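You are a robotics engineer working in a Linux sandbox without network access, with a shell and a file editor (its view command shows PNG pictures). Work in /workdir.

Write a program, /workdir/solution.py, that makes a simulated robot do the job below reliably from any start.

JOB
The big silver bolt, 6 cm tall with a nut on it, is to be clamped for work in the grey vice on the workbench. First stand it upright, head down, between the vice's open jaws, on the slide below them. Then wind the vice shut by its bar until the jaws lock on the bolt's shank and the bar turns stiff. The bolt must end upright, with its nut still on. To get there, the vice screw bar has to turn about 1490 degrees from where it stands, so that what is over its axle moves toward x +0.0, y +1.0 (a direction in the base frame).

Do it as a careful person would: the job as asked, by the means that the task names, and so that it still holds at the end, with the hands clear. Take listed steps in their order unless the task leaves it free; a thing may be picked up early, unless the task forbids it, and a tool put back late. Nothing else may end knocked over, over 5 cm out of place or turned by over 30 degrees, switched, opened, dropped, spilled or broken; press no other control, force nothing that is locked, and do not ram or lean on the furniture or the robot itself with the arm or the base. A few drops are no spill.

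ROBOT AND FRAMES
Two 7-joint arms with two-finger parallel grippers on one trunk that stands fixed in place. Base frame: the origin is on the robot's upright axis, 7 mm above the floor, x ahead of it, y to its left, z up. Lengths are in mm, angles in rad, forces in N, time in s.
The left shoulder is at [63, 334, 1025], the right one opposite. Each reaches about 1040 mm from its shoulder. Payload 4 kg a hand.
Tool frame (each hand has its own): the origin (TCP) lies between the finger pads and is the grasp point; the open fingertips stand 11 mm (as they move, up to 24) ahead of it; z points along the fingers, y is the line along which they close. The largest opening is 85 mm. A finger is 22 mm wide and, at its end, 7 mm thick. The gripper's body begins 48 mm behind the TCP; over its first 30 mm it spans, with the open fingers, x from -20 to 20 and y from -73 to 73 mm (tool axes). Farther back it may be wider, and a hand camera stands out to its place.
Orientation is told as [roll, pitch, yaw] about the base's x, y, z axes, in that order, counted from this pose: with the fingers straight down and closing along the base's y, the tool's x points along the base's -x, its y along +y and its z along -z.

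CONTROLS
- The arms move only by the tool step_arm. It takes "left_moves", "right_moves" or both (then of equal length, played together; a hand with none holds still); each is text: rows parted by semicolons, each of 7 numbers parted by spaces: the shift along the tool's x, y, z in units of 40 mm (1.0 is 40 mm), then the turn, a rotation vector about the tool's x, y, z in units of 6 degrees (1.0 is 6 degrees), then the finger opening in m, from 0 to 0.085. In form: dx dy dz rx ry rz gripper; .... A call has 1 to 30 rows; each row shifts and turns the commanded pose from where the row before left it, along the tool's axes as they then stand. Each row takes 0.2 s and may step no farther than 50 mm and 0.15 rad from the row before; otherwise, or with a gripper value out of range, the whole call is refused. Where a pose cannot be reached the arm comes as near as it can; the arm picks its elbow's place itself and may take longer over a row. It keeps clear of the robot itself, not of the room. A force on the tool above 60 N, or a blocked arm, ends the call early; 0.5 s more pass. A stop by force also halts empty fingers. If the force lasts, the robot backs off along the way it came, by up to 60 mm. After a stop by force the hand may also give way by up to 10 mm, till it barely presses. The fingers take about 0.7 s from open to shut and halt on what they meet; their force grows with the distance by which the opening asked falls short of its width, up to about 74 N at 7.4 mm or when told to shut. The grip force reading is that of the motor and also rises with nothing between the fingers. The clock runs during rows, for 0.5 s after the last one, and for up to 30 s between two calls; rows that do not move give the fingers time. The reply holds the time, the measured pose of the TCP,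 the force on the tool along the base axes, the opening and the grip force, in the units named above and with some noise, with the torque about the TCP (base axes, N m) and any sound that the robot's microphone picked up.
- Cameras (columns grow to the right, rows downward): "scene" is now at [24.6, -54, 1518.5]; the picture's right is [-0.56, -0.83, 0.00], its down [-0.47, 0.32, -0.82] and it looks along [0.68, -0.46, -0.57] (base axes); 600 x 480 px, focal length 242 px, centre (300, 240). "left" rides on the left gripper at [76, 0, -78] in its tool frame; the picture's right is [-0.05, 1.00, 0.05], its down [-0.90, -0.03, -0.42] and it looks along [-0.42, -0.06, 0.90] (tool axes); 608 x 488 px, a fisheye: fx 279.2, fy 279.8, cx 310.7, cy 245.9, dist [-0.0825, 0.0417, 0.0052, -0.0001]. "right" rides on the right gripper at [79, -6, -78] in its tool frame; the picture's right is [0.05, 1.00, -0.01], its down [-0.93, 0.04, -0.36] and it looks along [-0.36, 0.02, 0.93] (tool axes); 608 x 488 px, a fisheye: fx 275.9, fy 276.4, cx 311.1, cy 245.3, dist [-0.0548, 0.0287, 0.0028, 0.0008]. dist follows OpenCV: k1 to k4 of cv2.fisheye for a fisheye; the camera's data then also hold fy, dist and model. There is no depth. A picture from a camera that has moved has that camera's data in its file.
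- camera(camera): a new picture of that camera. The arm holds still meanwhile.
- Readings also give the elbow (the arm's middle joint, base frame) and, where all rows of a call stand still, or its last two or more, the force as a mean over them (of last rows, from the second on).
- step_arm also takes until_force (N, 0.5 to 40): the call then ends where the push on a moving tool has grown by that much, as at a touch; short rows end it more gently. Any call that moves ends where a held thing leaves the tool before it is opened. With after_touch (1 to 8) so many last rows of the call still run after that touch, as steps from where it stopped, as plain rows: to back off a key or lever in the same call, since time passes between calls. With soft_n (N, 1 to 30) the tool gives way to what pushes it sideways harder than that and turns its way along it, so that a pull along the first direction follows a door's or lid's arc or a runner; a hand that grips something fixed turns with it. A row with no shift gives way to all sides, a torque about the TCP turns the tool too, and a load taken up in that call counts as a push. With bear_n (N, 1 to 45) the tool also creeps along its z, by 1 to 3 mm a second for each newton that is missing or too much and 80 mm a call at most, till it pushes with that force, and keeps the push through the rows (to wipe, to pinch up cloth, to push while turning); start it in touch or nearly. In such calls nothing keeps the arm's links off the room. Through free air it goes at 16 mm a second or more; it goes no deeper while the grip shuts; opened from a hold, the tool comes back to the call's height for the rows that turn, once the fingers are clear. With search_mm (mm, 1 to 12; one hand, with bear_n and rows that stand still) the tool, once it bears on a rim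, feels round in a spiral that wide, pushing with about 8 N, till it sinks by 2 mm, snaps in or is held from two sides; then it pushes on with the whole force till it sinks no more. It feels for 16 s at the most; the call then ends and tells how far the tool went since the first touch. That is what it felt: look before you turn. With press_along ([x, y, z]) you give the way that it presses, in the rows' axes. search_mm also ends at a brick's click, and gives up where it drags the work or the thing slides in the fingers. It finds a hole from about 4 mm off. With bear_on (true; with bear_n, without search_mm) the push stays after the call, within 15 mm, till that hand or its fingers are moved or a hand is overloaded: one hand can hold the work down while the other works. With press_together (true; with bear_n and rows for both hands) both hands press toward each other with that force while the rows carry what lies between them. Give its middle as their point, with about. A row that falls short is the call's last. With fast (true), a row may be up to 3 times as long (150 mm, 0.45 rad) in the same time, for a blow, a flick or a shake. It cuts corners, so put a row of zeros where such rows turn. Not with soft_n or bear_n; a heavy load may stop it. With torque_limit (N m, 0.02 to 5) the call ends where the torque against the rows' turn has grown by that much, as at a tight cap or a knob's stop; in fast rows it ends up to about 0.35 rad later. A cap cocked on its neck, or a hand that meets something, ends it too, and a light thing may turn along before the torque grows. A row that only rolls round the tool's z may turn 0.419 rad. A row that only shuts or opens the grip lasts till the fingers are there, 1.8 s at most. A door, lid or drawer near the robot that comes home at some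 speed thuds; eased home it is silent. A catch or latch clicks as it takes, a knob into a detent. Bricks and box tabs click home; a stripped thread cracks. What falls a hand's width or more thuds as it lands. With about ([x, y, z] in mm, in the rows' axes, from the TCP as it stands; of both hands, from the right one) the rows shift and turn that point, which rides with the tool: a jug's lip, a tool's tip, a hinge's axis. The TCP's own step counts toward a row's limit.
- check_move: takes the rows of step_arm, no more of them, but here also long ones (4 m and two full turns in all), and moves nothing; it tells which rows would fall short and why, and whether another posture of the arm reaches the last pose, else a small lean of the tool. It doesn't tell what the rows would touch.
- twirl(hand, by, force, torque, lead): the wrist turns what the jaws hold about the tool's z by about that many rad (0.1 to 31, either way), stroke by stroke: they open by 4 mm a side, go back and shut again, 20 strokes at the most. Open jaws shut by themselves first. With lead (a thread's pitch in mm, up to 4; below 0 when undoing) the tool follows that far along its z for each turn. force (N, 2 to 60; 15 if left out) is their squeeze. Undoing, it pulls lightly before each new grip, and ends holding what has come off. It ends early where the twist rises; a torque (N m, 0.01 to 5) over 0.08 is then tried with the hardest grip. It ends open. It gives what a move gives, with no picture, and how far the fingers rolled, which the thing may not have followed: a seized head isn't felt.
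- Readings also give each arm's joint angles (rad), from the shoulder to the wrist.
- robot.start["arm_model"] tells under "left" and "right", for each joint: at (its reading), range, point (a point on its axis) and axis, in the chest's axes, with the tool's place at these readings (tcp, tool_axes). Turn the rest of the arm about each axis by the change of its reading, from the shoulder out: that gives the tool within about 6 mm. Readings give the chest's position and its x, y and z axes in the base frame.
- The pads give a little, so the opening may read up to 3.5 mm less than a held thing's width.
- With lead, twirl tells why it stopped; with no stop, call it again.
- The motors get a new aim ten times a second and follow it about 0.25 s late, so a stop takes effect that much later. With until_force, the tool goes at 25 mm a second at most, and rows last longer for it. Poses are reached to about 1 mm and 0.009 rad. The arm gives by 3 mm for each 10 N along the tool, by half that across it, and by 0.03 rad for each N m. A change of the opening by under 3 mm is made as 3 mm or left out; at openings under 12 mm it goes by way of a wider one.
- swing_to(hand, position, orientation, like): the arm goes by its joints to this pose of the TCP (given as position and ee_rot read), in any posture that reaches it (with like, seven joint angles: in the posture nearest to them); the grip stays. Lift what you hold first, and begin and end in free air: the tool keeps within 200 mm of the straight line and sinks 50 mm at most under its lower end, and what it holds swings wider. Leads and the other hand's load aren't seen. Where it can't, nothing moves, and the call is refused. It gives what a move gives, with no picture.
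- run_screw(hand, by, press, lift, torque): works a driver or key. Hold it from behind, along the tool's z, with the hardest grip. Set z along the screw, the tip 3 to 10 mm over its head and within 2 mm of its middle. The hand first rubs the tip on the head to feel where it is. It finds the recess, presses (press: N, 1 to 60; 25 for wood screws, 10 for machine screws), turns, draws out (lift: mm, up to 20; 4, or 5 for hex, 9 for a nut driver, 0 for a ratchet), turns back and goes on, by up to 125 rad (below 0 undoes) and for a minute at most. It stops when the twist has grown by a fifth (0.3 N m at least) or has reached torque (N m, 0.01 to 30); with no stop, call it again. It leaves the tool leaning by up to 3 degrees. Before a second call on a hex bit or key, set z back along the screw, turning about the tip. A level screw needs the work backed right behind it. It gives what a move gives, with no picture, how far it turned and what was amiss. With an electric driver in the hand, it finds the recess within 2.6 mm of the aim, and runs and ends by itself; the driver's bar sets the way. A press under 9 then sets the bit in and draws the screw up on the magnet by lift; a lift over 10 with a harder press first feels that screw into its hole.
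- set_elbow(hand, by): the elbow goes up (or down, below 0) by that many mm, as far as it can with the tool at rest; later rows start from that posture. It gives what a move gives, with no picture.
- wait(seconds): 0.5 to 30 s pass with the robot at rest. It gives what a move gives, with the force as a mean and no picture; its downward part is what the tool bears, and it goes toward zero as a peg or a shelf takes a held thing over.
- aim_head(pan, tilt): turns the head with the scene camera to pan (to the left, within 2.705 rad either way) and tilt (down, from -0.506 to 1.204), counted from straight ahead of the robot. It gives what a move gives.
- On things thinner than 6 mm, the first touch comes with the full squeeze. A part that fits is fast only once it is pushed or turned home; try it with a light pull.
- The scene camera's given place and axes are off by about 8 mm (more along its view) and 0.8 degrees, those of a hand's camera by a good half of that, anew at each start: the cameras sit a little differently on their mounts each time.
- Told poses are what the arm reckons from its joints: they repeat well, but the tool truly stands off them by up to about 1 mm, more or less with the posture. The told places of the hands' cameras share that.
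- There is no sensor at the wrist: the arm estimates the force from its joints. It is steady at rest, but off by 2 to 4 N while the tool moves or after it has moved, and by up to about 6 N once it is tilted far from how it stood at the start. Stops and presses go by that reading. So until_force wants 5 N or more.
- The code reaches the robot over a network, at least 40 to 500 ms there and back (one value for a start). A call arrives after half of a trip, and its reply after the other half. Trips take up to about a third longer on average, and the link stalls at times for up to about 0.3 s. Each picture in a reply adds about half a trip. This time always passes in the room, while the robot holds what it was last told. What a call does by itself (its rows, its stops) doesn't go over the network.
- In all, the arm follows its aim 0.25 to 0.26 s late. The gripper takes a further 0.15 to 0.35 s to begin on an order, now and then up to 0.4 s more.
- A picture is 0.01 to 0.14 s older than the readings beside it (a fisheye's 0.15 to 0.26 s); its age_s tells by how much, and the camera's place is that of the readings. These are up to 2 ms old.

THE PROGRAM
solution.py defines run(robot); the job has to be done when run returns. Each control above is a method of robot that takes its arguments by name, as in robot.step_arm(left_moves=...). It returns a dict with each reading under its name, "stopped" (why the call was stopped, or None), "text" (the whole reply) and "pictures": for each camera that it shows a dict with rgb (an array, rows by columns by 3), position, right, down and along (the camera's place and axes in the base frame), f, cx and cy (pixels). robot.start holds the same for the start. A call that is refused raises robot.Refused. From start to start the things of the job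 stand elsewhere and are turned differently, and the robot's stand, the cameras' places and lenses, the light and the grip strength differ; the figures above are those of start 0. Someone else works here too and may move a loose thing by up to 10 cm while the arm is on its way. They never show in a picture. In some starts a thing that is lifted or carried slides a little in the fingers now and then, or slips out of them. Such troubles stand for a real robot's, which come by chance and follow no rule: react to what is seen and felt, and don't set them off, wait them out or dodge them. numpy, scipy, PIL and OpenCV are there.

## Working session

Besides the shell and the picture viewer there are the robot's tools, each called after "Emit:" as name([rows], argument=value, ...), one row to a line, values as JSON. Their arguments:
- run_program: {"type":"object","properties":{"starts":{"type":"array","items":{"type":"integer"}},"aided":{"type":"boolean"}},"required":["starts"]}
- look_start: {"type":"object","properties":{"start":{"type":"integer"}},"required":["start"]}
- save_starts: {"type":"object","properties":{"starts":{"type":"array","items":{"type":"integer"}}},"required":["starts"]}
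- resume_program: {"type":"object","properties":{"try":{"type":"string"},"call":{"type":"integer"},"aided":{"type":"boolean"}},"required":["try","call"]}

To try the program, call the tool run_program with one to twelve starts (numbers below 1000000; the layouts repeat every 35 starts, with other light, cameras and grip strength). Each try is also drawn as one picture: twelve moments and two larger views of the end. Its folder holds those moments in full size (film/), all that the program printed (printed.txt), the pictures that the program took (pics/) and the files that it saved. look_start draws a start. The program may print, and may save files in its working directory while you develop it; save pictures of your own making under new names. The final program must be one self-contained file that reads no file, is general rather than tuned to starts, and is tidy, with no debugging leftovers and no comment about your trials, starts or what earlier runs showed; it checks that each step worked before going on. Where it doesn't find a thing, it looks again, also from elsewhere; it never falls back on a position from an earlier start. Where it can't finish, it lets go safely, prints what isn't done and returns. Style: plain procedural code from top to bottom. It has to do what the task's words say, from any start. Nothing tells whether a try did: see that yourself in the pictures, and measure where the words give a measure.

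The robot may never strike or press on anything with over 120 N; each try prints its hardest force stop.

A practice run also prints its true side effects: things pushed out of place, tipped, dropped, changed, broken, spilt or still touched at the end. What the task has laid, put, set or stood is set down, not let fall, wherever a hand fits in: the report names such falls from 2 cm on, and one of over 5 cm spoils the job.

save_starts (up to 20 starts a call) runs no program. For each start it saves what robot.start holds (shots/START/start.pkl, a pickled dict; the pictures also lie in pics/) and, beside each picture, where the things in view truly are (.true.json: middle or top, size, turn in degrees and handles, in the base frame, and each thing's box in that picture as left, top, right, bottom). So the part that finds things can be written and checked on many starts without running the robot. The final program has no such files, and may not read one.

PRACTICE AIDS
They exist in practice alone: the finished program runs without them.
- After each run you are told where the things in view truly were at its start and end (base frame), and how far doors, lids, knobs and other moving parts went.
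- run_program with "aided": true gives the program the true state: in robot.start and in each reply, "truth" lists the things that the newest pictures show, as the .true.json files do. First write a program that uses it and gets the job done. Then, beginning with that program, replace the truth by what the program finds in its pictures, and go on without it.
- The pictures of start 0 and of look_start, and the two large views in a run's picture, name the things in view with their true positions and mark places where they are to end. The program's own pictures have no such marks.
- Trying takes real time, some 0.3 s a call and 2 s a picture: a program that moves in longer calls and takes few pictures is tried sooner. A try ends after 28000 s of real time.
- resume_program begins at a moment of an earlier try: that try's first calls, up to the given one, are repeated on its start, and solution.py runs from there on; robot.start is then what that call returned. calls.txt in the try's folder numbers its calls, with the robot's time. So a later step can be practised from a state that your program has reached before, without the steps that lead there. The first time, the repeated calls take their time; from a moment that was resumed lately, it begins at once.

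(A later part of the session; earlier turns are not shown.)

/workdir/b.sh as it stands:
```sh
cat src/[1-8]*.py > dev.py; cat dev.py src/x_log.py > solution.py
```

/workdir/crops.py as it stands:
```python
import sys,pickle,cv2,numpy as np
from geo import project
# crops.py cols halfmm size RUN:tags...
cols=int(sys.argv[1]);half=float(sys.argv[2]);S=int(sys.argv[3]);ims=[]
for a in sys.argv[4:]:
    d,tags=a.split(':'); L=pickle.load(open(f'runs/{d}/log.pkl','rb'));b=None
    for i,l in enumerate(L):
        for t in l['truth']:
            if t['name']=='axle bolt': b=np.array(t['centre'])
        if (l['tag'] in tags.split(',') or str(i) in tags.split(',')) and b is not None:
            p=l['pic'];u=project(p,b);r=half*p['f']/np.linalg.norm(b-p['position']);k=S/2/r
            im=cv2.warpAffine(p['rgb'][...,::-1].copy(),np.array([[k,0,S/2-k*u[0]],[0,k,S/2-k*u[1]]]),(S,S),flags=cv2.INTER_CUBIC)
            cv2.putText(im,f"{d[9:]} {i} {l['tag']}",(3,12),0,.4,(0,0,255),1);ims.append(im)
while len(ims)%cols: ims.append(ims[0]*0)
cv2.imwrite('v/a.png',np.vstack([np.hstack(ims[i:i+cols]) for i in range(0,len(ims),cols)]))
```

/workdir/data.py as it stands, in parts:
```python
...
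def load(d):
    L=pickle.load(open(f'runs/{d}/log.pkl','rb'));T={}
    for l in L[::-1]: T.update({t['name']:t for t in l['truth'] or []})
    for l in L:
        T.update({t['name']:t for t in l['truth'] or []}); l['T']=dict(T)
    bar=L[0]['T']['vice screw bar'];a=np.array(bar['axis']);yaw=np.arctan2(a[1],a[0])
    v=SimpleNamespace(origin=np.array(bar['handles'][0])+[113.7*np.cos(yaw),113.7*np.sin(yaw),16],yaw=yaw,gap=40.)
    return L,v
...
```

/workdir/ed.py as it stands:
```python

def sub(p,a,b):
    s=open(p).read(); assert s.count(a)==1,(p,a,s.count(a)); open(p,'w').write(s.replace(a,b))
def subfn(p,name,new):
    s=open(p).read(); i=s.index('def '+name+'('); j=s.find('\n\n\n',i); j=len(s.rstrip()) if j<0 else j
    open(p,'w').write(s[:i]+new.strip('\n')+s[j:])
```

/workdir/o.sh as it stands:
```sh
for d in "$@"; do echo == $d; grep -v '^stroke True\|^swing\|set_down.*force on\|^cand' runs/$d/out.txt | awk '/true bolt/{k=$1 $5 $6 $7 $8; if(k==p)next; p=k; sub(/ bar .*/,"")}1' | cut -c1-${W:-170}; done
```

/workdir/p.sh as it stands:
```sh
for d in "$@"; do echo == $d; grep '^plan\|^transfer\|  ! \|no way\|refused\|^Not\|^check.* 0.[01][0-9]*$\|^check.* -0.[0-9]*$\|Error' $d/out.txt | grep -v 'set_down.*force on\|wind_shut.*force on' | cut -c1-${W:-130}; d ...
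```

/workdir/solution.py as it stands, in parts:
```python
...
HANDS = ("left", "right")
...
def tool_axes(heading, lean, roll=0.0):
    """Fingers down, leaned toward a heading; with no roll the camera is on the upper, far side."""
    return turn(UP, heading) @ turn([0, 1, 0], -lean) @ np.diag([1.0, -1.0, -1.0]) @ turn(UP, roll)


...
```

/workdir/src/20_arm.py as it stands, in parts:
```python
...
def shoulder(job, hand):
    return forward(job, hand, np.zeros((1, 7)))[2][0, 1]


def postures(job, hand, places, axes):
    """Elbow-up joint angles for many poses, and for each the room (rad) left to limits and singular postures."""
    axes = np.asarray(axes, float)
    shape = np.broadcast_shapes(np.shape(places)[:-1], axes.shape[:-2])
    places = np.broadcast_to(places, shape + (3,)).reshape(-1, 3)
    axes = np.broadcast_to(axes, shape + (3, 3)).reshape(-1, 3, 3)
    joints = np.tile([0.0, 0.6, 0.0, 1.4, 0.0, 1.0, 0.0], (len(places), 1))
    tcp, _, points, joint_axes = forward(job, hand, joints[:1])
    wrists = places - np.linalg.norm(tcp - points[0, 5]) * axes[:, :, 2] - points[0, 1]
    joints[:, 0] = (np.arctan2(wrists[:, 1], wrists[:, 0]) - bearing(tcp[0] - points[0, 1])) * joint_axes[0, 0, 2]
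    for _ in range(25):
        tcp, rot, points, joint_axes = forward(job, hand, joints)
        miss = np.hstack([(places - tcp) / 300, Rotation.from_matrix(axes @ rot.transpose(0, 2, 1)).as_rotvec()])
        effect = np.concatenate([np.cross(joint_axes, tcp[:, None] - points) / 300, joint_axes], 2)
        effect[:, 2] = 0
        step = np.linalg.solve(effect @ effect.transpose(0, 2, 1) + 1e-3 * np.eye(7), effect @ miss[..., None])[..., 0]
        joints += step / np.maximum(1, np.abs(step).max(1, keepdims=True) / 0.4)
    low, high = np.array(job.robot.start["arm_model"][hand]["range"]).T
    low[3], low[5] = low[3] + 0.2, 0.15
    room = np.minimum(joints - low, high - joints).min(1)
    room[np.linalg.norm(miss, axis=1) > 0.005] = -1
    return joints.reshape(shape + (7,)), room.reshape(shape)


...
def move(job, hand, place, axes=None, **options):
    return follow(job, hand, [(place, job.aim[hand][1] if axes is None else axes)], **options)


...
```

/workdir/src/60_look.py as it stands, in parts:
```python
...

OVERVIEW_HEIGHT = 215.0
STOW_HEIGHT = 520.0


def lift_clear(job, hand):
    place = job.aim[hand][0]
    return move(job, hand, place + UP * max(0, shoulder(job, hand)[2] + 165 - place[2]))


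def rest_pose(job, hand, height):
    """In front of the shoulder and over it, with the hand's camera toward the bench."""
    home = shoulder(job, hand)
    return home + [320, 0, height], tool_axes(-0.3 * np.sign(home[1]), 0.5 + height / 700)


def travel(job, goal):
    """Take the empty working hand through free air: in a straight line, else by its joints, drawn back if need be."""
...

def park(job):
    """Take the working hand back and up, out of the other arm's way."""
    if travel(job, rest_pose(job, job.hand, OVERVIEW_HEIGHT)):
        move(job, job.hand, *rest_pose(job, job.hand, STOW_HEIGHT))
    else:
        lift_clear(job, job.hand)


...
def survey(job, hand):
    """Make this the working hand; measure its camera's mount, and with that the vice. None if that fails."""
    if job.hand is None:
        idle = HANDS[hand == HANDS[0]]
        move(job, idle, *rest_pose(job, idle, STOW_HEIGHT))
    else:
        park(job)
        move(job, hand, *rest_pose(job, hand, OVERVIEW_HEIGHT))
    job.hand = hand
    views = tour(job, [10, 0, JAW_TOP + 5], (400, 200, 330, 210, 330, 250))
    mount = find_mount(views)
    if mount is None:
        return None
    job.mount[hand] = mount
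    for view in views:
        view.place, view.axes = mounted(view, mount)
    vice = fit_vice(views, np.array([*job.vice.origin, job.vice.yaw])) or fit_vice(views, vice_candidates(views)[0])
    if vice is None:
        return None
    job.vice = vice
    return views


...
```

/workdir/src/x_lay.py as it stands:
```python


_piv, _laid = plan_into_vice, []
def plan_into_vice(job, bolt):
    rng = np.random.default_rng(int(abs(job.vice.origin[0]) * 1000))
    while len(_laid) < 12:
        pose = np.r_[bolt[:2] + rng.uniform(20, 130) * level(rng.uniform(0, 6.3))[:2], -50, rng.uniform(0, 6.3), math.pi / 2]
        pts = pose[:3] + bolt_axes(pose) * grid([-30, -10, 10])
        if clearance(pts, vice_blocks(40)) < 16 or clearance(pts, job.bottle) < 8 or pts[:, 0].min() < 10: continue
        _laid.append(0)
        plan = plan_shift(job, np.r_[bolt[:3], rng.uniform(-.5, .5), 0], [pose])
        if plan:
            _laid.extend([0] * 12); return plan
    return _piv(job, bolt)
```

```bash
cd /workdir && python - <<'E'
from ed import *
p='src/60_look.py'
subfn(p,'rest_pose','''
def rest_pose(job, hand):
    """High in front of the shoulder, from where the hand's camera overlooks the bench."""
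    home = shoulder(job, hand)
    return home + [320, 0, 215], tool_axes(-0.3 * np.sign(home[1]), 0.8)


def stow(job, hand):
    """Raise a hand from its rest, out of the other arm's way."""
    move(job, hand, shoulder(job, hand) + [380, 0, 520], tool_axes(0, 1.1))
''')
subfn(p,'park','''
def park(job):
    if travel(job, rest_pose(job, job.hand)):
        stow(job, job.hand)
    else:
        lift_clear(job, job.hand)
''')
sub(p,'''OVERVIEW_HEIGHT = 215.0
STOW_HEIGHT = 520.0


''','')
sub(p,'''        idle = HANDS[hand == HANDS[0]]
        move(job, idle, *rest_pose(job, idle, STOW_HEIGHT))
''','''        stow(job, "left" if hand == "right" else "right")
''')
sub(p,"rest_pose(job, hand, OVERVIEW_HEIGHT)","rest_pose(job, hand)")
sub('src/70_work.py',"rest_pose(job, hand, OVERVIEW_HEIGHT)","rest_pose(job, hand)")
p='src/20_arm.py'
sub(p,'''    room = np.minimum(joints - low, high - joints).min(1)
''','''    trunk_and_other_arm = np.linspace(0, points[0, 1, :2] * [1, -1], 5)
    wrist_room = np.linalg.norm(points[:, None, 5, :2] - trunk_and_other_arm, axis=2).min(1) - 100
    room = np.minimum(np.minimum(joints - low, high - joints).min(1), wrist_room / 300)
''')
sub(p,"and for each the room (rad) left to limits and singular postures.","and the room (rad) that each leaves to limits and to the robot.")
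sub('src/x_lay.py',", -50, rng",", -34, rng")
E
sh b.sh; cat src/x_lay.py >> solution.py
```

```text
(no output)
```

Emit:
run_program(starts=[0,1,3,4,5,9,10,14,15,20], aided=true)

```text
start 0: the program ran to its end; ended at 1462 s after 612 calls; force stops 0; side effects: axle bolt tipped; picture: runs/016_start0/film.png
truly, at the start (base frame, mm): axle bolt middle [705.0, -515.0, 883.0], turned 45.0 degrees; vice screw bar middle [426.0, -410.0, 899.0], turned to 2280.0 degrees (shut 0.0, open 200.0); vice jaw middle [523.0, -411.0, 915.0], slid to 38.0 (shut 0.0, open 80.0); axle nut middle [705.0, -515.0, 869.0], turned 45.0 degrees
truly, at the end (base frame, mm): axle bolt middle [688.0, -565.0, 871.0], turned 139.0 degrees; vice jaws top [520.0, -411.0, 915.0], turned -91.0 degrees; vice screw bar middle [426.0, -410.0, 899.0], turned to 2280.0 degrees (shut 0.0, open 200.0)
truly, parts that move: vice screw bar turns from 0 (shut) to 200 (open) degrees: 2280 at the start, 2280 to 2280 on the way, 2280 at the end; vice jaw slides from 0 (shut) to 80 (open) mm: 38 at the start, 38 to 38 on the way, 38 at the end; spray bottle trigger turns from 0 (shut) to 20 (open) degrees: -0 at the start, -0 to -0 on the way, -0 at the end; cleaner power switch turns from -9 (shut) to 9 (open) degrees: -9 at the start, -9 to -9 on the way, -9 at the end; cleaner start button slides from 0 (shut) to 2 (open) mm: -0 at the start, -0 to -0 on the way, -0 at the end; cleaner timer dial turns from 0 (shut) to 180 (open) degrees: 0 at the start, 0 to 0 on the way, 0 at the end; cleaner lid turns from 0 (shut) to 105 (open) degrees: -0 at the start, -0 to -0 on the way, -0 at the end
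Not done: the bolt could not be stood between the jaws; it is not in the vice, and the vice is not wound shut.

start 1: the program ran to its end; ended at 444 s after 174 calls; force stops 0; side effects: none; picture: runs/016_start1/film.png
truly, at the start (base frame, mm): axle bolt middle [605.0, 99.0, 895.0], turned -104.0 degrees; vice jaws top [450.0, -52.0, 927.0], turned -41.0 degrees; vice screw bar middle [388.0, -123.0, 911.0], turned to 2280.0 degrees (shut 0.0, open 200.0); vice jaw middle [452.0, -50.0, 927.0], slid to 38.0 (shut 0.0, open 80.0); axle nut middle [605.0, 99.0, 882.0], turned -104.0 degrees; shop rag middle [703.0, 273.0, 867.0], its own corners [[566.0, 243.0, 866.0], [737.0, 141.0, 868.0], [838.0, 306.0, 867.0], [675.0, 409.0, 866.0]], 100% lying open; grease brush middle [765.0, -53.0, 873.0], turned 47.0 degrees; spray bottle trigger middle [875.0, 66.0, 1090.0], turned to -0.0 degrees (shut 0.0, open 20.0)
truly, at the end (base frame, mm): axle bolt middle [456.0, -43.0, 957.0], turned -116.0 degrees; vice screw bar middle [405.0, -103.0, 911.0], turned to 703.2 degrees (shut 0.0, open 200.0)
truly, parts that move: vice screw bar turns from 0 (shut) to 200 (open) degrees: 2280 at the start, 703.2 to 2280 on the way, 703.2 at the end; vice jaw slides from 0 (shut) to 80 (open) mm: 38 at the start, 11.7 to 38 on the way, 11.7 at the end; spray bottle trigger turns from 0 (shut) to 20 (open) degrees: -0 at the start, -0 to -0 on the way, -0 at the end
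Done: the bolt stands clamped in the vice.

start 3: the program ran to its end; ended at 1034 s after 374 calls; force stops 0; side effects: none; picture: runs/016_start3/film.png
truly, at the start (base frame, mm): axle bolt middle [629.0, 93.0, 888.0], turned -17.0 degrees; vice screw bar middle [266.0, -87.0, 904.0], turned to 2280.0 degrees (shut 0.0, open 200.0); ink pad middle [499.0, 596.0, 964.0], turned -22.0 degrees; rubber stamp middle [576.0, 741.0, 997.0], turned -36.0 degrees; pivot plate card middle [390.0, 764.0, 958.0], turned -34.0 degrees; link rod card middle [284.0, 834.0, 958.0], turned -51.0 degrees; scouring pad middle [676.0, -191.0, 863.0]; top tool cabinet drawer middle [347.0, 797.0, 870.0], slid to 0.0 (shut 0.0, open 375.0); vice jaw middle [336.0, -19.0, 920.0], slid to 38.0 (shut 0.0, open 80.0); grease brush middle [610.0, -11.0, 866.0], turned 22.0 degrees; second tool cabinet drawer middle [347.0, 797.0, 777.0], slid to 0.0 (shut 0.0, open 375.0)
truly, at the end (base frame, mm): axle bolt middle [341.0, -14.0, 950.0], turned 179.0 degrees; vice screw bar middle [285.0, -69.0, 904.0], turned to 702.9 degrees (shut 0.0, open 200.0)
truly, parts that move: vice screw bar turns from 0 (shut) to 200 (open) degrees: 2280 at the start, 702.9 to 2280 on the way, 702.9 at the end; top tool cabinet drawer slides from 0 (shut) to 375 (open) mm: 0 at the start, 0 to 0 on the way, 0 at the end; vice jaw slides from 0 (shut) to 80 (open) mm: 38 at the start, 11.7 to 38 on the way, 11.7 at the end; second tool cabinet drawer slides from 0 (shut) to 375 (open) mm: 0 at the start, 0 to 0 on the way, 0 at the end; spray bottle trigger turns from 0 (shut) to 20 (open) degrees: -0 at the start, -0 to -0 on the way, -0 at the end; cleaner power switch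 turns from -9 (shut) to 9 (open) degrees: -9 at the start, -9 to -9 on the way, -9 at the end; cleaner start button slides from 0 (shut) to 2 (open) mm: -0 at the start, -0 to -0 on the way, -0 at the end; cleaner timer dial turns from 0 (shut) to 180 (open) degrees: 0 at the start, 0 to 0 on the way, 0 at the end
Done: the bolt stands clamped in the vice.

start 4: the program ran to its end; ended at 503 s after 174 calls; force stops 0; side effects: none; picture: runs/016_start4/film.png
truly, at the start (base frame, mm): axle bolt middle [541.0, -123.0, 882.0], turned -122.0 degrees; vice screw bar middle [401.0, 80.0, 898.0], turned to 2280.0 degrees (shut 0.0, open 200.0); vice jaw middle [498.0, 76.0, 915.0], slid to 38.0 (shut 0.0, open 80.0); axle nut middle [541.0, -123.0, 869.0], turned -122.0 degrees; scouring pad middle [610.0, -289.0, 857.0]
truly, at the end (base frame, mm): axle bolt middle [506.0, 76.0, 944.0], turned -107.0 degrees; vice screw bar middle [427.0, 79.0, 898.0], turned to 702.5 degrees (shut 0.0, open 200.0)
truly, parts that move: vice screw bar turns from 0 (shut) to 200 (open) degrees: 2280 at the start, 702.4 to 2280 on the way, 702.5 at the end; vice jaw slides from 0 (shut) to 80 (open) mm: 38 at the start, 11.7 to 38 on the way, 11.7 at the end; spray bottle trigger turns from 0 (shut) to 20 (open) degrees: -0 at the start, -0 to -0 on the way, -0 at the end; parts scale tare button slides from 0 (shut) to 2 (open) mm: -0 at the start, -0 to -0 on the way, -0 at the end; cleaner power switch turns from -9 (shut) to 9 (open) degrees: -9 at the start, -9 to -9 on the way, -9 at the end; cleaner start button slides from 0 (shut) to 2 (open) mm: -0 at the start, -0 to -0 on the way, -0 at the end
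Done: the bolt stands clamped in the vice.

start 5: the program ran to its end; ended at 435 s after 160 calls; force stops 0; side effects: none; picture: runs/016_start5/film.png
truly, at the start (base frame, mm): axle bolt middle [821.0, -123.0, 886.0], turned -78.0 degrees; vice screw bar middle [675.0, 165.0, 902.0], turned to 2280.0 degrees (shut 0.0, open 200.0); scouring pad middle [597.0, -251.0, 861.0]
truly, at the end (base frame, mm): axle bolt middle [752.0, 94.0, 948.0], turned -87.0 degrees; vice screw bar middle [694.0, 148.0, 902.0], turned to 709.1 degrees (shut 0.0, open 200.0)
truly, parts that move: vice screw bar turns from 0 (shut) to 200 (open) degrees: 2280 at the start, 709.1 to 2280 on the way, 709.1 at the end; vice jaw slides from 0 (shut) to 80 (open) mm: 38 at the start, 11.8 to 38 on the way, 11.8 at the end; spray bottle trigger turns from 0 (shut) to 20 (open) degrees: -0 at the start, -0 to -0 on the way, -0 at the end; cleaner power switch turns from -9 (shut) to 9 (open) degrees: -9 at the start, -9 to -9 on the way, -9 at the end; cleaner start button slides from 0 (shut) to 2 (open) mm: -0 at the start, -0 to -0 on the way, -0 at the end; cleaner timer dial turns from 0 (shut) to 180 (open) degrees: 0 at the start, 0 to 0 on the way, 0 at the end
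Done: the bolt stands clamped in the vice.

start 9: the program ran to its end; ended at 720 s after 270 calls; force stops 0; side effects: none; picture: runs/016_start9/film.png
truly, at the start (base frame, mm): axle bolt middle [842.0, -202.0, 892.0], turned 156.0 degrees; vice screw bar middle [707.0, 110.0, 908.0], turned to 2280.0 degrees (shut 0.0, open 200.0); scouring pad middle [570.0, -291.0, 867.0]
truly, at the end (base frame, mm): axle bolt middle [776.0, 30.0, 954.0], turned 174.0 degrees; vice screw bar middle [724.0, 89.0, 908.0], turned to 703.4 degrees (shut 0.0, open 200.0)
truly, parts that move: vice screw bar turns from 0 (shut) to 200 (open) degrees: 2280 at the start, 703.4 to 2280 on the way, 703.4 at the end; vice jaw slides from 0 (shut) to 80 (open) mm: 38 at the start, 11.7 to 38 on the way, 11.7 at the end; spray bottle trigger turns from 0 (shut) to 20 (open) degrees: -0 at the start, -0 to -0 on the way, -0 at the end; cleaner power switch turns from -9 (shut) to 9 (open) degrees: -9 at the start, -9 to -9 on the way, -9 at the end; cleaner start button slides from 0 (shut) to 2 (open) mm: -0 at the start, -0 to -0 on the way, -0 at the end; cleaner timer dial turns from 0 (shut) to 180 (open) degrees: 0 at the start, 0 to 0 on the way, 0 at the end; cleaner lid turns from 0 (shut) to 105 (open) degrees: -0 at the start, -0 to -0 on the way, -0 at the end
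Done: the bolt stands clamped in the vice.

start 10: the program ran to its end; ended at 462 s after 161 calls; force stops 0; side effects: none; picture: runs/016_start10/film.png
truly, at the start (base frame, mm): axle bolt middle [863.0, -489.0, 883.0], turned 71.0 degrees; vice screw bar middle [465.0, -373.0, 899.0], turned to 2280.0 degrees (shut 0.0, open 200.0); vice jaw middle [562.0, -367.0, 915.0], slid to 38.0 (shut 0.0, open 80.0)
truly, at the end (base frame, mm): axle bolt middle [570.0, -365.0, 945.0], turned 79.0 degrees; vice jaws top [559.0, -367.0, 915.0], turned -86.0 degrees; vice screw bar middle [491.0, -371.0, 899.0], turned to 702.7 degrees (shut 0.0, open 200.0)
truly, parts that move: vice screw bar turns from 0 (shut) to 200 (open) degrees: 2280 at the start, 702.7 to 2280 on the way, 702.7 at the end; vice jaw slides from 0 (shut) to 80 (open) mm: 38 at the start, 11.7 to 38 on the way, 11.7 at the end; spray bottle trigger turns from 0 (shut) to 20 (open) degrees: -0 at the start, -0 to -0 on the way, -0 at the end; cleaner power switch turns from -9 (shut) to 9 (open) degrees: -9 at the start, -9 to -9 on the way, -9 at the end; cleaner start button slides from 0 (shut) to 2 (open) mm: -0 at the start, -0 to -0 on the way, -0 at the end; cleaner timer dial turns from 0 (shut) to 180 (open) degrees: 0 at the start, 0 to 0 on the way, 0 at the end; cleaner lid turns from 0 (shut) to 105 (open) degrees: -0 at the start, -0 to -0 on the way, -0 at the end
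Done: the bolt stands clamped in the vice.

start 14: the program ran to its end; ended at 765 s after 270 calls; force stops 0; side effects: none; picture: runs/016_start14/film.png
truly, at the start (base frame, mm): axle bolt middle [511.0, 639.0, 895.0], turned -172.0 degrees; vice jaws top [420.0, 412.0, 927.0], turned -5.0 degrees; vice screw bar middle [412.0, 318.0, 911.0], turned to 2280.0 degrees (shut 0.0, open 200.0); vice jaw middle [421.0, 415.0, 927.0], slid to 38.0 (shut 0.0, open 80.0); axle nut middle [511.0, 639.0, 881.0], turned -172.0 degrees
truly, at the end (base frame, mm): axle bolt middle [421.0, 423.0, 957.0], turned -140.0 degrees; vice jaws top [420.0, 412.0, 927.0], turned -5.0 degrees; vice screw bar middle [415.0, 344.0, 911.0], turned to 702.0 degrees (shut 0.0, open 200.0)
truly, parts that move: vice screw bar turns from 0 (shut) to 200 (open) degrees: 2280 at the start, 702 to 2280 on the way, 702 at the end; vice jaw slides from 0 (shut) to 80 (open) mm: 38 at the start, 11.7 to 38 on the way, 11.7 at the end; spray bottle trigger turns from 0 (shut) to 20 (open) degrees: -0 at the start, -0 to -0 on the way, -0 at the end; cleaner power switch turns from -9 (shut) to 9 (open) degrees: -9 at the start, -9 to -9 on the way, -9 at the end; cleaner start button slides from 0 (shut) to 2 (open) mm: -0 at the start, -0 to -0 on the way, -0 at the end
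Done: the bolt stands clamped in the vice.

start 15: the program ran to its end; ended at 455 s after 179 calls; force stops 0; side effects: none; picture: runs/016_start15/film.png
truly, at the start (base frame, mm): axle bolt middle [868.0, 17.0, 896.0], turned 36.0 degrees; vice screw bar middle [478.0, 129.0, 912.0], turned to 2280.0 degrees (shut 0.0, open 200.0); vice jaw middle [574.0, 140.0, 928.0], slid to 38.0 (shut 0.0, open 80.0)
truly, at the end (base frame, mm): axle bolt middle [583.0, 139.0, 958.0], turned 51.0 degrees; vice jaws top [571.0, 140.0, 928.0], turned -84.0 degrees; vice screw bar middle [504.0, 132.0, 912.0], turned to 703.5 degrees (shut 0.0, open 200.0)
truly, parts that move: vice screw bar turns from 0 (shut) to 200 (open) degrees: 2280 at the start, 703.5 to 2280 on the way, 703.5 at the end; vice jaw slides from 0 (shut) to 80 (open) mm: 38 at the start, 11.7 to 38 on the way, 11.7 at the end; spray bottle trigger turns from 0 (shut) to 20 (open) degrees: -0 at the start, -0 to -0 on the way, -0 at the end; cleaner power switch turns from -9 (shut) to 9 (open) degrees: -9 at the start, -9 to -9 on the way, -9 at the end; cleaner start button slides from 0 (shut) to 2 (open) mm: -0 at the start, -0 to -0 on the way, -0 at the end; cleaner timer dial turns from 0 (shut) to 180 (open) degrees: 0 at the start, 0 to 0 on the way, 0 at the end; cleaner lid turns from 0 (shut) to 105 (open) degrees: -0 at the start, -0 to -0 on the way, -0 at the end
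Done: the bolt stands clamped in the vice.

start 20: the program ran to its end; ended at 407 s after 162 calls; force stops 0; side effects: none; picture: runs/016_start20/film.png
truly, at the start (base frame, mm): axle bolt middle [497.0, -199.0, 884.0], turned -98.0 degrees; vice jaws top [410.0, -62.0, 916.0], turned -131.0 degrees; vice screw bar middle [339.0, 0.0, 900.0], turned to 2280.0 degrees (shut 0.0, open 200.0); spray bottle trigger middle [485.0, -389.0, 1079.0], turned to -0.0 degrees (shut 0.0, open 20.0); spray bottle middle [482.0, -425.0, 989.0], turned -95.0 degrees; vice jaw middle [412.0, -64.0, 917.0], slid to 38.0 (shut 0.0, open 80.0); grease brush middle [337.0, -276.0, 862.0], turned -48.0 degrees; axle nut middle [497.0, -199.0, 871.0], turned -98.0 degrees; scouring pad middle [268.0, -418.0, 859.0]; grease tin middle [423.0, -539.0, 874.0], turned -142.0 degrees
truly, at the end (base frame, mm): axle bolt middle [418.0, -69.0, 946.0], turned -86.0 degrees; vice jaws top [410.0, -62.0, 916.0], turned -131.0 degrees; vice screw bar middle [359.0, -17.0, 900.0], turned to 703.2 degrees (shut 0.0, open 200.0)
truly, parts that move: vice screw bar turns from 0 (shut) to 200 (open) degrees: 2280 at the start, 703.2 to 2280 on the way, 703.2 at the end; spray bottle trigger turns from 0 (shut) to 20 (open) degrees: -0 at the start, -0 to -0 on the way, -0 at the end; vice jaw slides from 0 (shut) to 80 (open) mm: 38 at the start, 11.7 to 38 on the way, 11.7 at the end; cleaner power switch turns from -9 (shut) to 9 (open) degrees: -9 at the start, -9 to -9 on the way, -9 at the end
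Done: the bolt stands clamped in the vice.
```

```bash
cd /workdir; W=160 sh o.sh 016_start0 | head -24; for s in 1 3 4 5 9 10 14 15 20; do W=100 sh p.sh runs/016_start$s | sed 's/the held thing left the tool.*/SLIP/; s/array//; s/  */ /g' | grep -v '^transfer True'; done
```

```text
== 016_start0
fit 0.5 0.37 [-6.19  3.11 10.38  0.  ]
    find_bolt 89.8 true bolt [ 168.8 -100.9  -30.5] 0
bolt [167.5625 -99.9375] 4 [([167.5, -100.6, -20.5, 0.0, 0.0], 0.44), ([196.6, -181.9, -47.6, 3.3, 1.6], 0.18), ([193.4, -148.9, -52.8, 3.3, 1.5], 0.16), ([159.
plan right (16.0, 0.13, 45, array([ 213.6, -130.9,  -34. ,    5. ,    1.6]), -0.64) 20
    take_bolt 120.4 true bolt [ 168.8 -100.9  -30.5] 0
check [0.9 0.  0.  0.  0. ] 0.36
check [1.3 0.8 0.  0.  0. ] 0.49
seated [-0.6 -0.6 -4.4]
   ! set_grip 141.1  [0.6 1.9 5.5] [ 206. -135.  -24.] [0.4, -0.8, 6.1] 31.5 [-0.721, 1.131, -0.197, 0.845, -0.747, 1.236, -0.166]
   ! let_go 142.5  [-1.2 -1.6 -5.9] [ 205. -137.   10.] [0.4, -1.3, -1.2] 32.1 [-0.723, 1.093, -0.197, 0.817, -0.744, 1.285, -0.215]
transfer True [ 206. -135.  127.]
    find_bolt 153.5 true bolt [ 220.1 -118.1  -49.5] 97
bolt [ 206.18376364 -134.90228787] 4 [([224.5, -130.1, -52.1, 5.1, 1.6], 0.43), ([223.4, -131.0, -46.8, 1.9, 1.6], 0.28), ([204.4, -143.4, -56.2, 0.5, 1.5], 0.2
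plan right (60.0, 1.46, 45, array([ 170. , -100. ,  -50. ,    3.9,    1.6]), -0.97) 20
    take_bolt 197.7 true bolt [ 220.1 -118.1  -49.5] 97
check [-0.2  0.9  0.   0.   0. ] 0.49
check [0.  0.6 0.  0.  0. ] 0.47
seated [-0.2  0.8 -1.7]
transfer True [177. -90. 127.]
    find_bolt 225.0 true bolt [178.7 -91.7 -49.5] 97
bolt [177.07541549 -90.15517547] 4 [([169.7, -100.2, -51.7, 3.9, 1.6], 0.62), ([169.7, -100.3, -50.0, 0.8, 1.5], 0.41), ([144.6, -170.5, -20.5, 0.0, 0.0], 0.24)
plan right (16.0, 0.04, 45, array([ 170. , -100. ,  -20.5,    0.3,    0. ]), -0.57) 19.4
    take_bolt 263.8 true bolt [178.7 -91.7 -49.5] 97
== runs/016_start1
plan right (16.0, 0.13, 80, ([159.3, -12. , -34. , 5.5, 1.6]), -0.64) 12.9
plan right [ 0. 16.] 20
== runs/016_start3
refused it found no way there; nothing moved
refused it found no way there; nothing moved
no way
plan left (16.0, 0.04, 45, ([ 218.7, -129.6, -34. , 6.1, 1.6]), -0.58) 10.5
plan left (16.0, 0.48, 45, ([ 170. , -100. , -50. , 0.3, 1.6]), -1.0) 20
 ! take_bolt 198.9 row 2 (left hand): force on [ 1.3 -0.4 12.4] [ 216. -156. -23.] [-0.3, -0.3, 2
plan left (16.0, 0.48, 45, ([ 170. , -100. , -50. , 0.3, 1.6]), -1.0) 20
 ! take_bolt 262.6 row 2 (left hand): force on [ 1.1 0.6 12.1] [ 216. -155. -23.] [2.6, 0.2, 0.7
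plan left (16.0, 0.48, 45, ([ 170. , -100. , -50. , 0.3, 1.6]), -1.0) 20
 ! take_bolt 326.1 row 2 (left hand): force on [ 0.4 0.2 11.3] [ 215. -155. -24.] [1.2, -0.4, 0.
plan left (16.0, 0.48, 45, ([ 170. , -100. , -50. , 0.3, 1.6]), -1.0) 20
 ! take_bolt 389.0 row 2 (left hand): force on [1.1 0.4 4.2] [ 217. -155. -31.] [1.9, 0.8, 1.4] 3
plan left (16.0, 0.48, 45, ([ 170. , -100. , -50. , 0.3, 1.6]), -1.0) 20
plan left (16.0, 0.48, 45, ([ 170. , -100. , -50. , 0.3, 1.6]), -1.0) 20
check [-0.6 0.8 0. 0. 0. ] 0.12
plan left (16.0, 0.04, 45, ([ 170. , -100. , -20.5, 0.3, 0. ]), -0.57) 20
plan left (16.0, 0.04, 45, ([ 170. , -100. , -20.5, 0.3, 0. ]), -0.57) 20
 ! set_down 646.6 row 1 (left hand): SLIP
transfer False [ 154. -104. 127.]
plan left (16.0, 0.13, 45, ([ 170. , -100. , -20.5, 0.3, 0. ]), -0.42) 11.6
plan left [0. 8.] 20
== runs/016_start4
plan left (16.0, 0.13, 45, ([ 90.3, -139.2, -34. , 4.7, 1.6]), -0.88) 20
transfer False [ 25. -205. 127.]
plan left [-15. 8.] 20
== runs/016_start5
plan left (16.0, 0.21, 45, ([ 208.8, -182.8, -34. , 4.1, 1.6]), -0.61) 19.4
plan left [ 0. 40.] 20
== runs/016_start9
plan right (16.0, 0.31, 45, ([ 266.6, -201.3, -34. , 6.3, 1.6]), -0.84) 4.6
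plan right (60.0, 1.99, 45, ([250. , -80. , -50. , 5. , 1.6]), -0.71) 5.8
plan right (16.0, 0.04, 45, ([ 170. , -100. , -20.5, 0.3, 0. ]), -0.57) 20
plan left [15. 40.] 20
plan left [15. 40.] 20
== runs/016_start10
plan right (16.0, 0.21, 45, ([ 314.4, -167.7, -34. , 2.5, 1.6]), -0.68) 18.3
plan right [ 0. 28.] 20
== runs/016_start14
plan left (16.0, 0.04, 45, ([264. , 4.8, -34. , 1.8, 1.6]), -0.79) 19.5
plan left (16.0, 0.04, 45, ([ 170. , -100. , -20.5, 0.8, 0. ]), -0.57) 20
 ! transfer 234.9 row 9 (left hand): SLIP
transfer False [209. -48. 127.]
plan left (16.0, 0.04, 45, ([ 170. , -100. , -20.5, 0.3, 0. ]), -0.57) 20
 ! transfer 302.5 row 14 (left hand): SLIP
transfer False [181. -77. 127.]
plan left (16.0, 0.31, 45, ([ 170. , -100. , -20.5, 0.3, 0. ]), -0.26) 20
plan left [0. 8.] 20
== runs/016_start15
plan right (16.0, 0.04, 45, ([ 199.1, -120.1, -34. , 4.9, 1.6]), -0.71) 20
plan right [ 0. 40.] 20
== runs/016_start20
plan right [-15. 0.] 13.0
 ! transfer 122.7 row 11 (right hand): SLIP
transfer False [138. -46. 127.]
plan right [-15. 4.] 11.4
```

```bash
cd /workdir && W=150 sh o.sh 016_start0 | sed -n '25,44p'; grep -c . runs/016_start0/out.txt; W=110 sh p.sh runs/016_start0 | tail -5; for s in 1 4; do  W=120 sh o.sh 016_start$s | grep -A2 'seated\|transfer F' | head -5; done; python - <<'E'
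import pickle
for s in (0,3):
    L=pickle.load(open(f'/workdir/runs/016_start{s}/log.pkl','rb'));print([i for i,l in enumerate(L) if l['tag']=='take_bolt'][:14])
E
```

```text
check [1.1 0.  0.  0.  0. ] 0.45
check [-1.3 -2.1  0.   0.1  0. ] 0.48
   ! transfer 274.7 row 9 (right hand): the held thing left the tool [  6.5  -2.1 -14.6] [ 159. -107.   18.] [0.6, -1.5, -0.2] 0.0 
transfer False [ 159. -107.  127.]
    find_bolt 284.4 true bolt [ 237.8 -162.8  -49.5] 97
bolt [ 159.23279986 -106.63822942] 4 [([238.7, -176.6, -57.7, 4.6, 1.3], 0.27), ([235.1, -177.2, -47.2, 1.5, 1.6], 0.27), ([185.0, -160.1, -54.3, 3.1,
bolt [ 238.67029986 -176.63822942] 4 [([237.3, -174.3, -52.2, 4.8, 1.6], 0.47), ([237.1, -174.5, -49.1, 1.6, 1.5], 0.31), ([150.1, -179.1, -20.5, 0.0,
plan right (60.0, 1.46, 45, array([ 170. , -100. ,  -50. ,    3.9,    1.6]), -0.97) 17.6
    take_bolt 355.0 true bolt [ 237.8 -162.8  -49.5] 97
check [ 0.  -0.9  0.   0.   0. ] 0.51
check [ 0.2 -0.8  0.   0.   0. ] 0.52
seated [ 0.6 -0.8 -1.2]
transfer True [178. -92. 127.]
    find_bolt 382.0 true bolt [179.7 -92.7 -48.5] 90
bolt [177.59740256 -91.54712716] 4 [([171.9, -100.8, -53.2, 3.9, 1.6], 0.62), ([171.0, -100.0, -46.1, 0.8, 1.5], 0.37), ([151.5, -164.9, -20.5, 0.0, 0
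plan right (16.0, 0.04, 45, array([ 170. , -100. ,  -20.5,    0.3,    0. ]), -0.57) 20
    take_bolt 418.8 true bolt [179.7 -92.7 -48.5] 90
check [-0.2  0.   0.   0.   0. ] 0.26
check [ 4.1  3.6  0.  -0.1  0. ] 0.28
    find_bolt 431.4 true bolt [179.7 -92.7 -48.5] 90
282
   ! take_bolt 1360.5  [-0.5 -2.2  8.1] [ 144. -165.  -21.] [-1.9, -3.9, 8.9] 32.7 [-0.597, 0.981, -0.028, 0.8
   ! take_bolt 1363.7  [ 1.2  1.  -6.6] [ 102. -178.  144.] [0.2, -1.8, -0.9] 32.4 [-0.642, 0.855, -0.014, 0.6
plan right (16.0, 1.01, 45, array([170. , -80. , -20.5,   0.8,   0. ]), -0.42) 20
plan right (16.0, 1.01, 45, array([170. , -80. , -20.5,   0.8,   0. ]), -0.42) 20
Not done: the bolt could not be stood between the jaws; it is not in the vice, and the vice is not wound shut.
seated [-0.6  0.2  0.6]
transfer True [-23.   1. 127.]
    bolt_between_jaws 223.3 true bolt [-21.    1.3  30.6] 0
seated [-0.  -0.5 -0.2]
transfer False [  25. -205.  127.]
    find_bolt 182.6 true bolt [  34.2 -199.3  -32.4] 0
bolt [  25.22422376 -204.9192597 ] 4 [([34.9, -198.4, -20.5, 0.0, 0.0], 0.44), ([4.0, -396.0, -20.5, 0.0, 0.0], 0.13), (
--
[13, 14, 19, 20, 25, 26, 35, 36, 41, 42, 47, 48, 53, 54]
[12, 13, 18, 23, 28, 33, 38, 39, 44, 45, 50, 55, 56, 61]
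```

```bash
cd /workdir && grep '^check\|^plan\|  ! take\|  ! trans\|^seated' runs/016_start0/out.txt | sed 's/the held thing left the tool.*/SLIP/; s/array//; s/  */ /g' | cut -c1-60 | sed -n '18,75p' | paste - - - ; W=110 sh o.sh 016_start1 | sed -n 5,12p;  W=140 sh o.sh 016_start4 | sed -n 8,10p; python crops.py 7 50 250 016_start0:25,26,41,42,47,48,53 016_start3:18,23,28,33,38,50,55
```

```text
check [-0.2 0. 0. 0. 0. ] 0.26	check [ 4.1 3.6 0. -0.1 0. ] 0.28	plan right (16.0, 0.04, 45, ([ 170. , -100. , -20.5, 0.3, 0.
check [2.8 2.6 0. 0. 0. ] 0.38	check [ 5.4 4.1 0. -0. 0. ] 0.49	plan right (16.0, 0.04, 45, ([ 170. , -100. , -20.5, 0.3, 0.
check [ 0.6 0. 0. -0. 0. ] 0.37	check [ 4.9 4.7 0. -0. 0. ] 0.52	plan right (16.0, 0.04, 45, ([ 170. , -100. , -20.5, 0.3, 0.
check [ 1.5 1.9 0. -0. 0. ] 0.37	check [ 3.2 2.8 0. -0. 0. ] 0.58	seated [-0.4 -1.1 3.6]
plan right [ 0. 12.] 20	check [-0.4 -0.4 0. 0. 0. ] 0.44	check [ 0.2 -0.9 0. 0. 0. ] 0.47
 ! transfer 652.8 row 22 (right hand): SLIP	plan right (16.0, 0.92, 45, ([ 170. , -100. , -20.5, 1.3, 0.	check [ 0. -1.1 0. 0. 0. ] 0.46
check [-0.2 -1.7 0. -0. 0. ] 0.43	seated [0.2 1.1 2.2]	plan right [ 0. 12.] 20
check [-0.6 -0.4 0. 0. 0. ] 0.48	check [ 0.6 -0.2 0. 0. 0. ] 0.43	 ! transfer 808.8 row 29 (right hand): SLIP
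plan right [ 0. 12.] 20	check [-0.4 -0.4 0. 0. 0. ] 0.54	check [ 0.2 -0.4 0. 0. 0. ] 0.45
 ! transfer 861.0 row 11 (right hand): SLIP	plan right (16.0, 0.99, 45, ([190. , -80. , -20.5, 1.3, 0. ]	check [ 0.6 -2.6 0. -0.2 0. ] 0.03
plan right (16.0, 1.01, 45, ([190. , -80. , -20.5, 1.3, 0. ]	check [ 2.2 -3. 0. -0. 0. ] 0.06	plan right (16.0, 0.9, 45, ([190. , -80. , -20.5, 4.5, 0. ])
check [-0.9 -3. 0. -0. 0. ] 0.42	check [-1.5 -4.5 0. 0. 0. ] 0.4	plan right (16.0, 0.91, 45, ([170. , -80. , -20.5, 0.3, 0. ]
check [-0.2 1.1 0. -0.1 0. ] 0.14	check [-0.4 -0.6 0. -0. 0. ] 0.22	 ! transfer 1065.0 row 8 (right hand): SLIP
plan right (16.0, 0.04, 45, ([ 170. , -100. , -20.5, 0.3, 0.	check [ 3.6 6.6 0. -0. 0. ] 0.35	plan right (16.0, 0.04, 45, ([170. , -80. , -20.5, 0.8, 0. ]
check [-1.7 -0.8 0. -0.1 0. ] 0.3	 ! take_bolt 1163.0 row 2 (right hand): force on [-3. -5. 12	plan right (16.0, 1.01, 45, ([170. , -80. , -20.5, 0.8, 0. ]
check [-3.9 1.1 0. 0.1 0. ] 0.11	check [ 2.2 -0.8 0. -0.1 0. ] 0.01	plan right (16.0, 0.04, 45, ([ 170. , -100. , -20.5, 0.3, 0.
check [ 1.5 9. 0. -0. 0. ] 0.26	plan right (16.0, 1.01, 45, ([170. , -80. , -20.5, 1.3, 0. ]	check [-1.1 -2.1 0. 0.3 0. ] -0.03
plan right (16.0, 0.04, 45, ([170. , -80. , -20.5, 0.8, 0. ]	check [ 0.9 1.1 0. -0. 0. ] 0.49	 ! take_bolt 1360.5 [-0.5 -2.2 8.1] [ 144. -165. -21.] [-1.9
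 ! take_bolt 1363.7 [ 1.2 1. -6.6] [ 102. -178. 144.] [0.2, 	plan right (16.0, 1.01, 45, ([170. , -80. , -20.5, 0.8, 0. ]	check [ 5.4 -1.1 0. 0.1 0. ] 0.28
plan right (16.0, 1.01, 45, ([170. , -80. , -20.5, 0.8, 0. ]		
plan right (16.0, 0.13, 80, array([159.3, -12. , -34. ,   5.5,   1.6]), -0.64) 12.9
fit 0.56 0.49 [ 0.74  1.15  0.   -0.  ]
    find_bolt 158.2 true bolt [196.7 -17.  -31.4] 0
bolt [197.125 -17.125] 4 [([196.7, -17.0, -20.5, 0.0, 0.0], 0.57), ([374.1, -224.9, -20.5, 0.0, 0.0], 0.26), (
plan right [ 0. 16.] 20
    take_bolt 187.7 true bolt [196.7 -17.  -31.4] 0
check [-0.8 -0.8  0.   0.   0. ] 0.46
check [-0.8 -0.6  0.   0.   0. ] 0.5
check [-0.9 -1.5  0.   0.   0. ] 0.54
seated [-0.  -0.5 -0.2]
transfer False [  25. -205.  127.]
```

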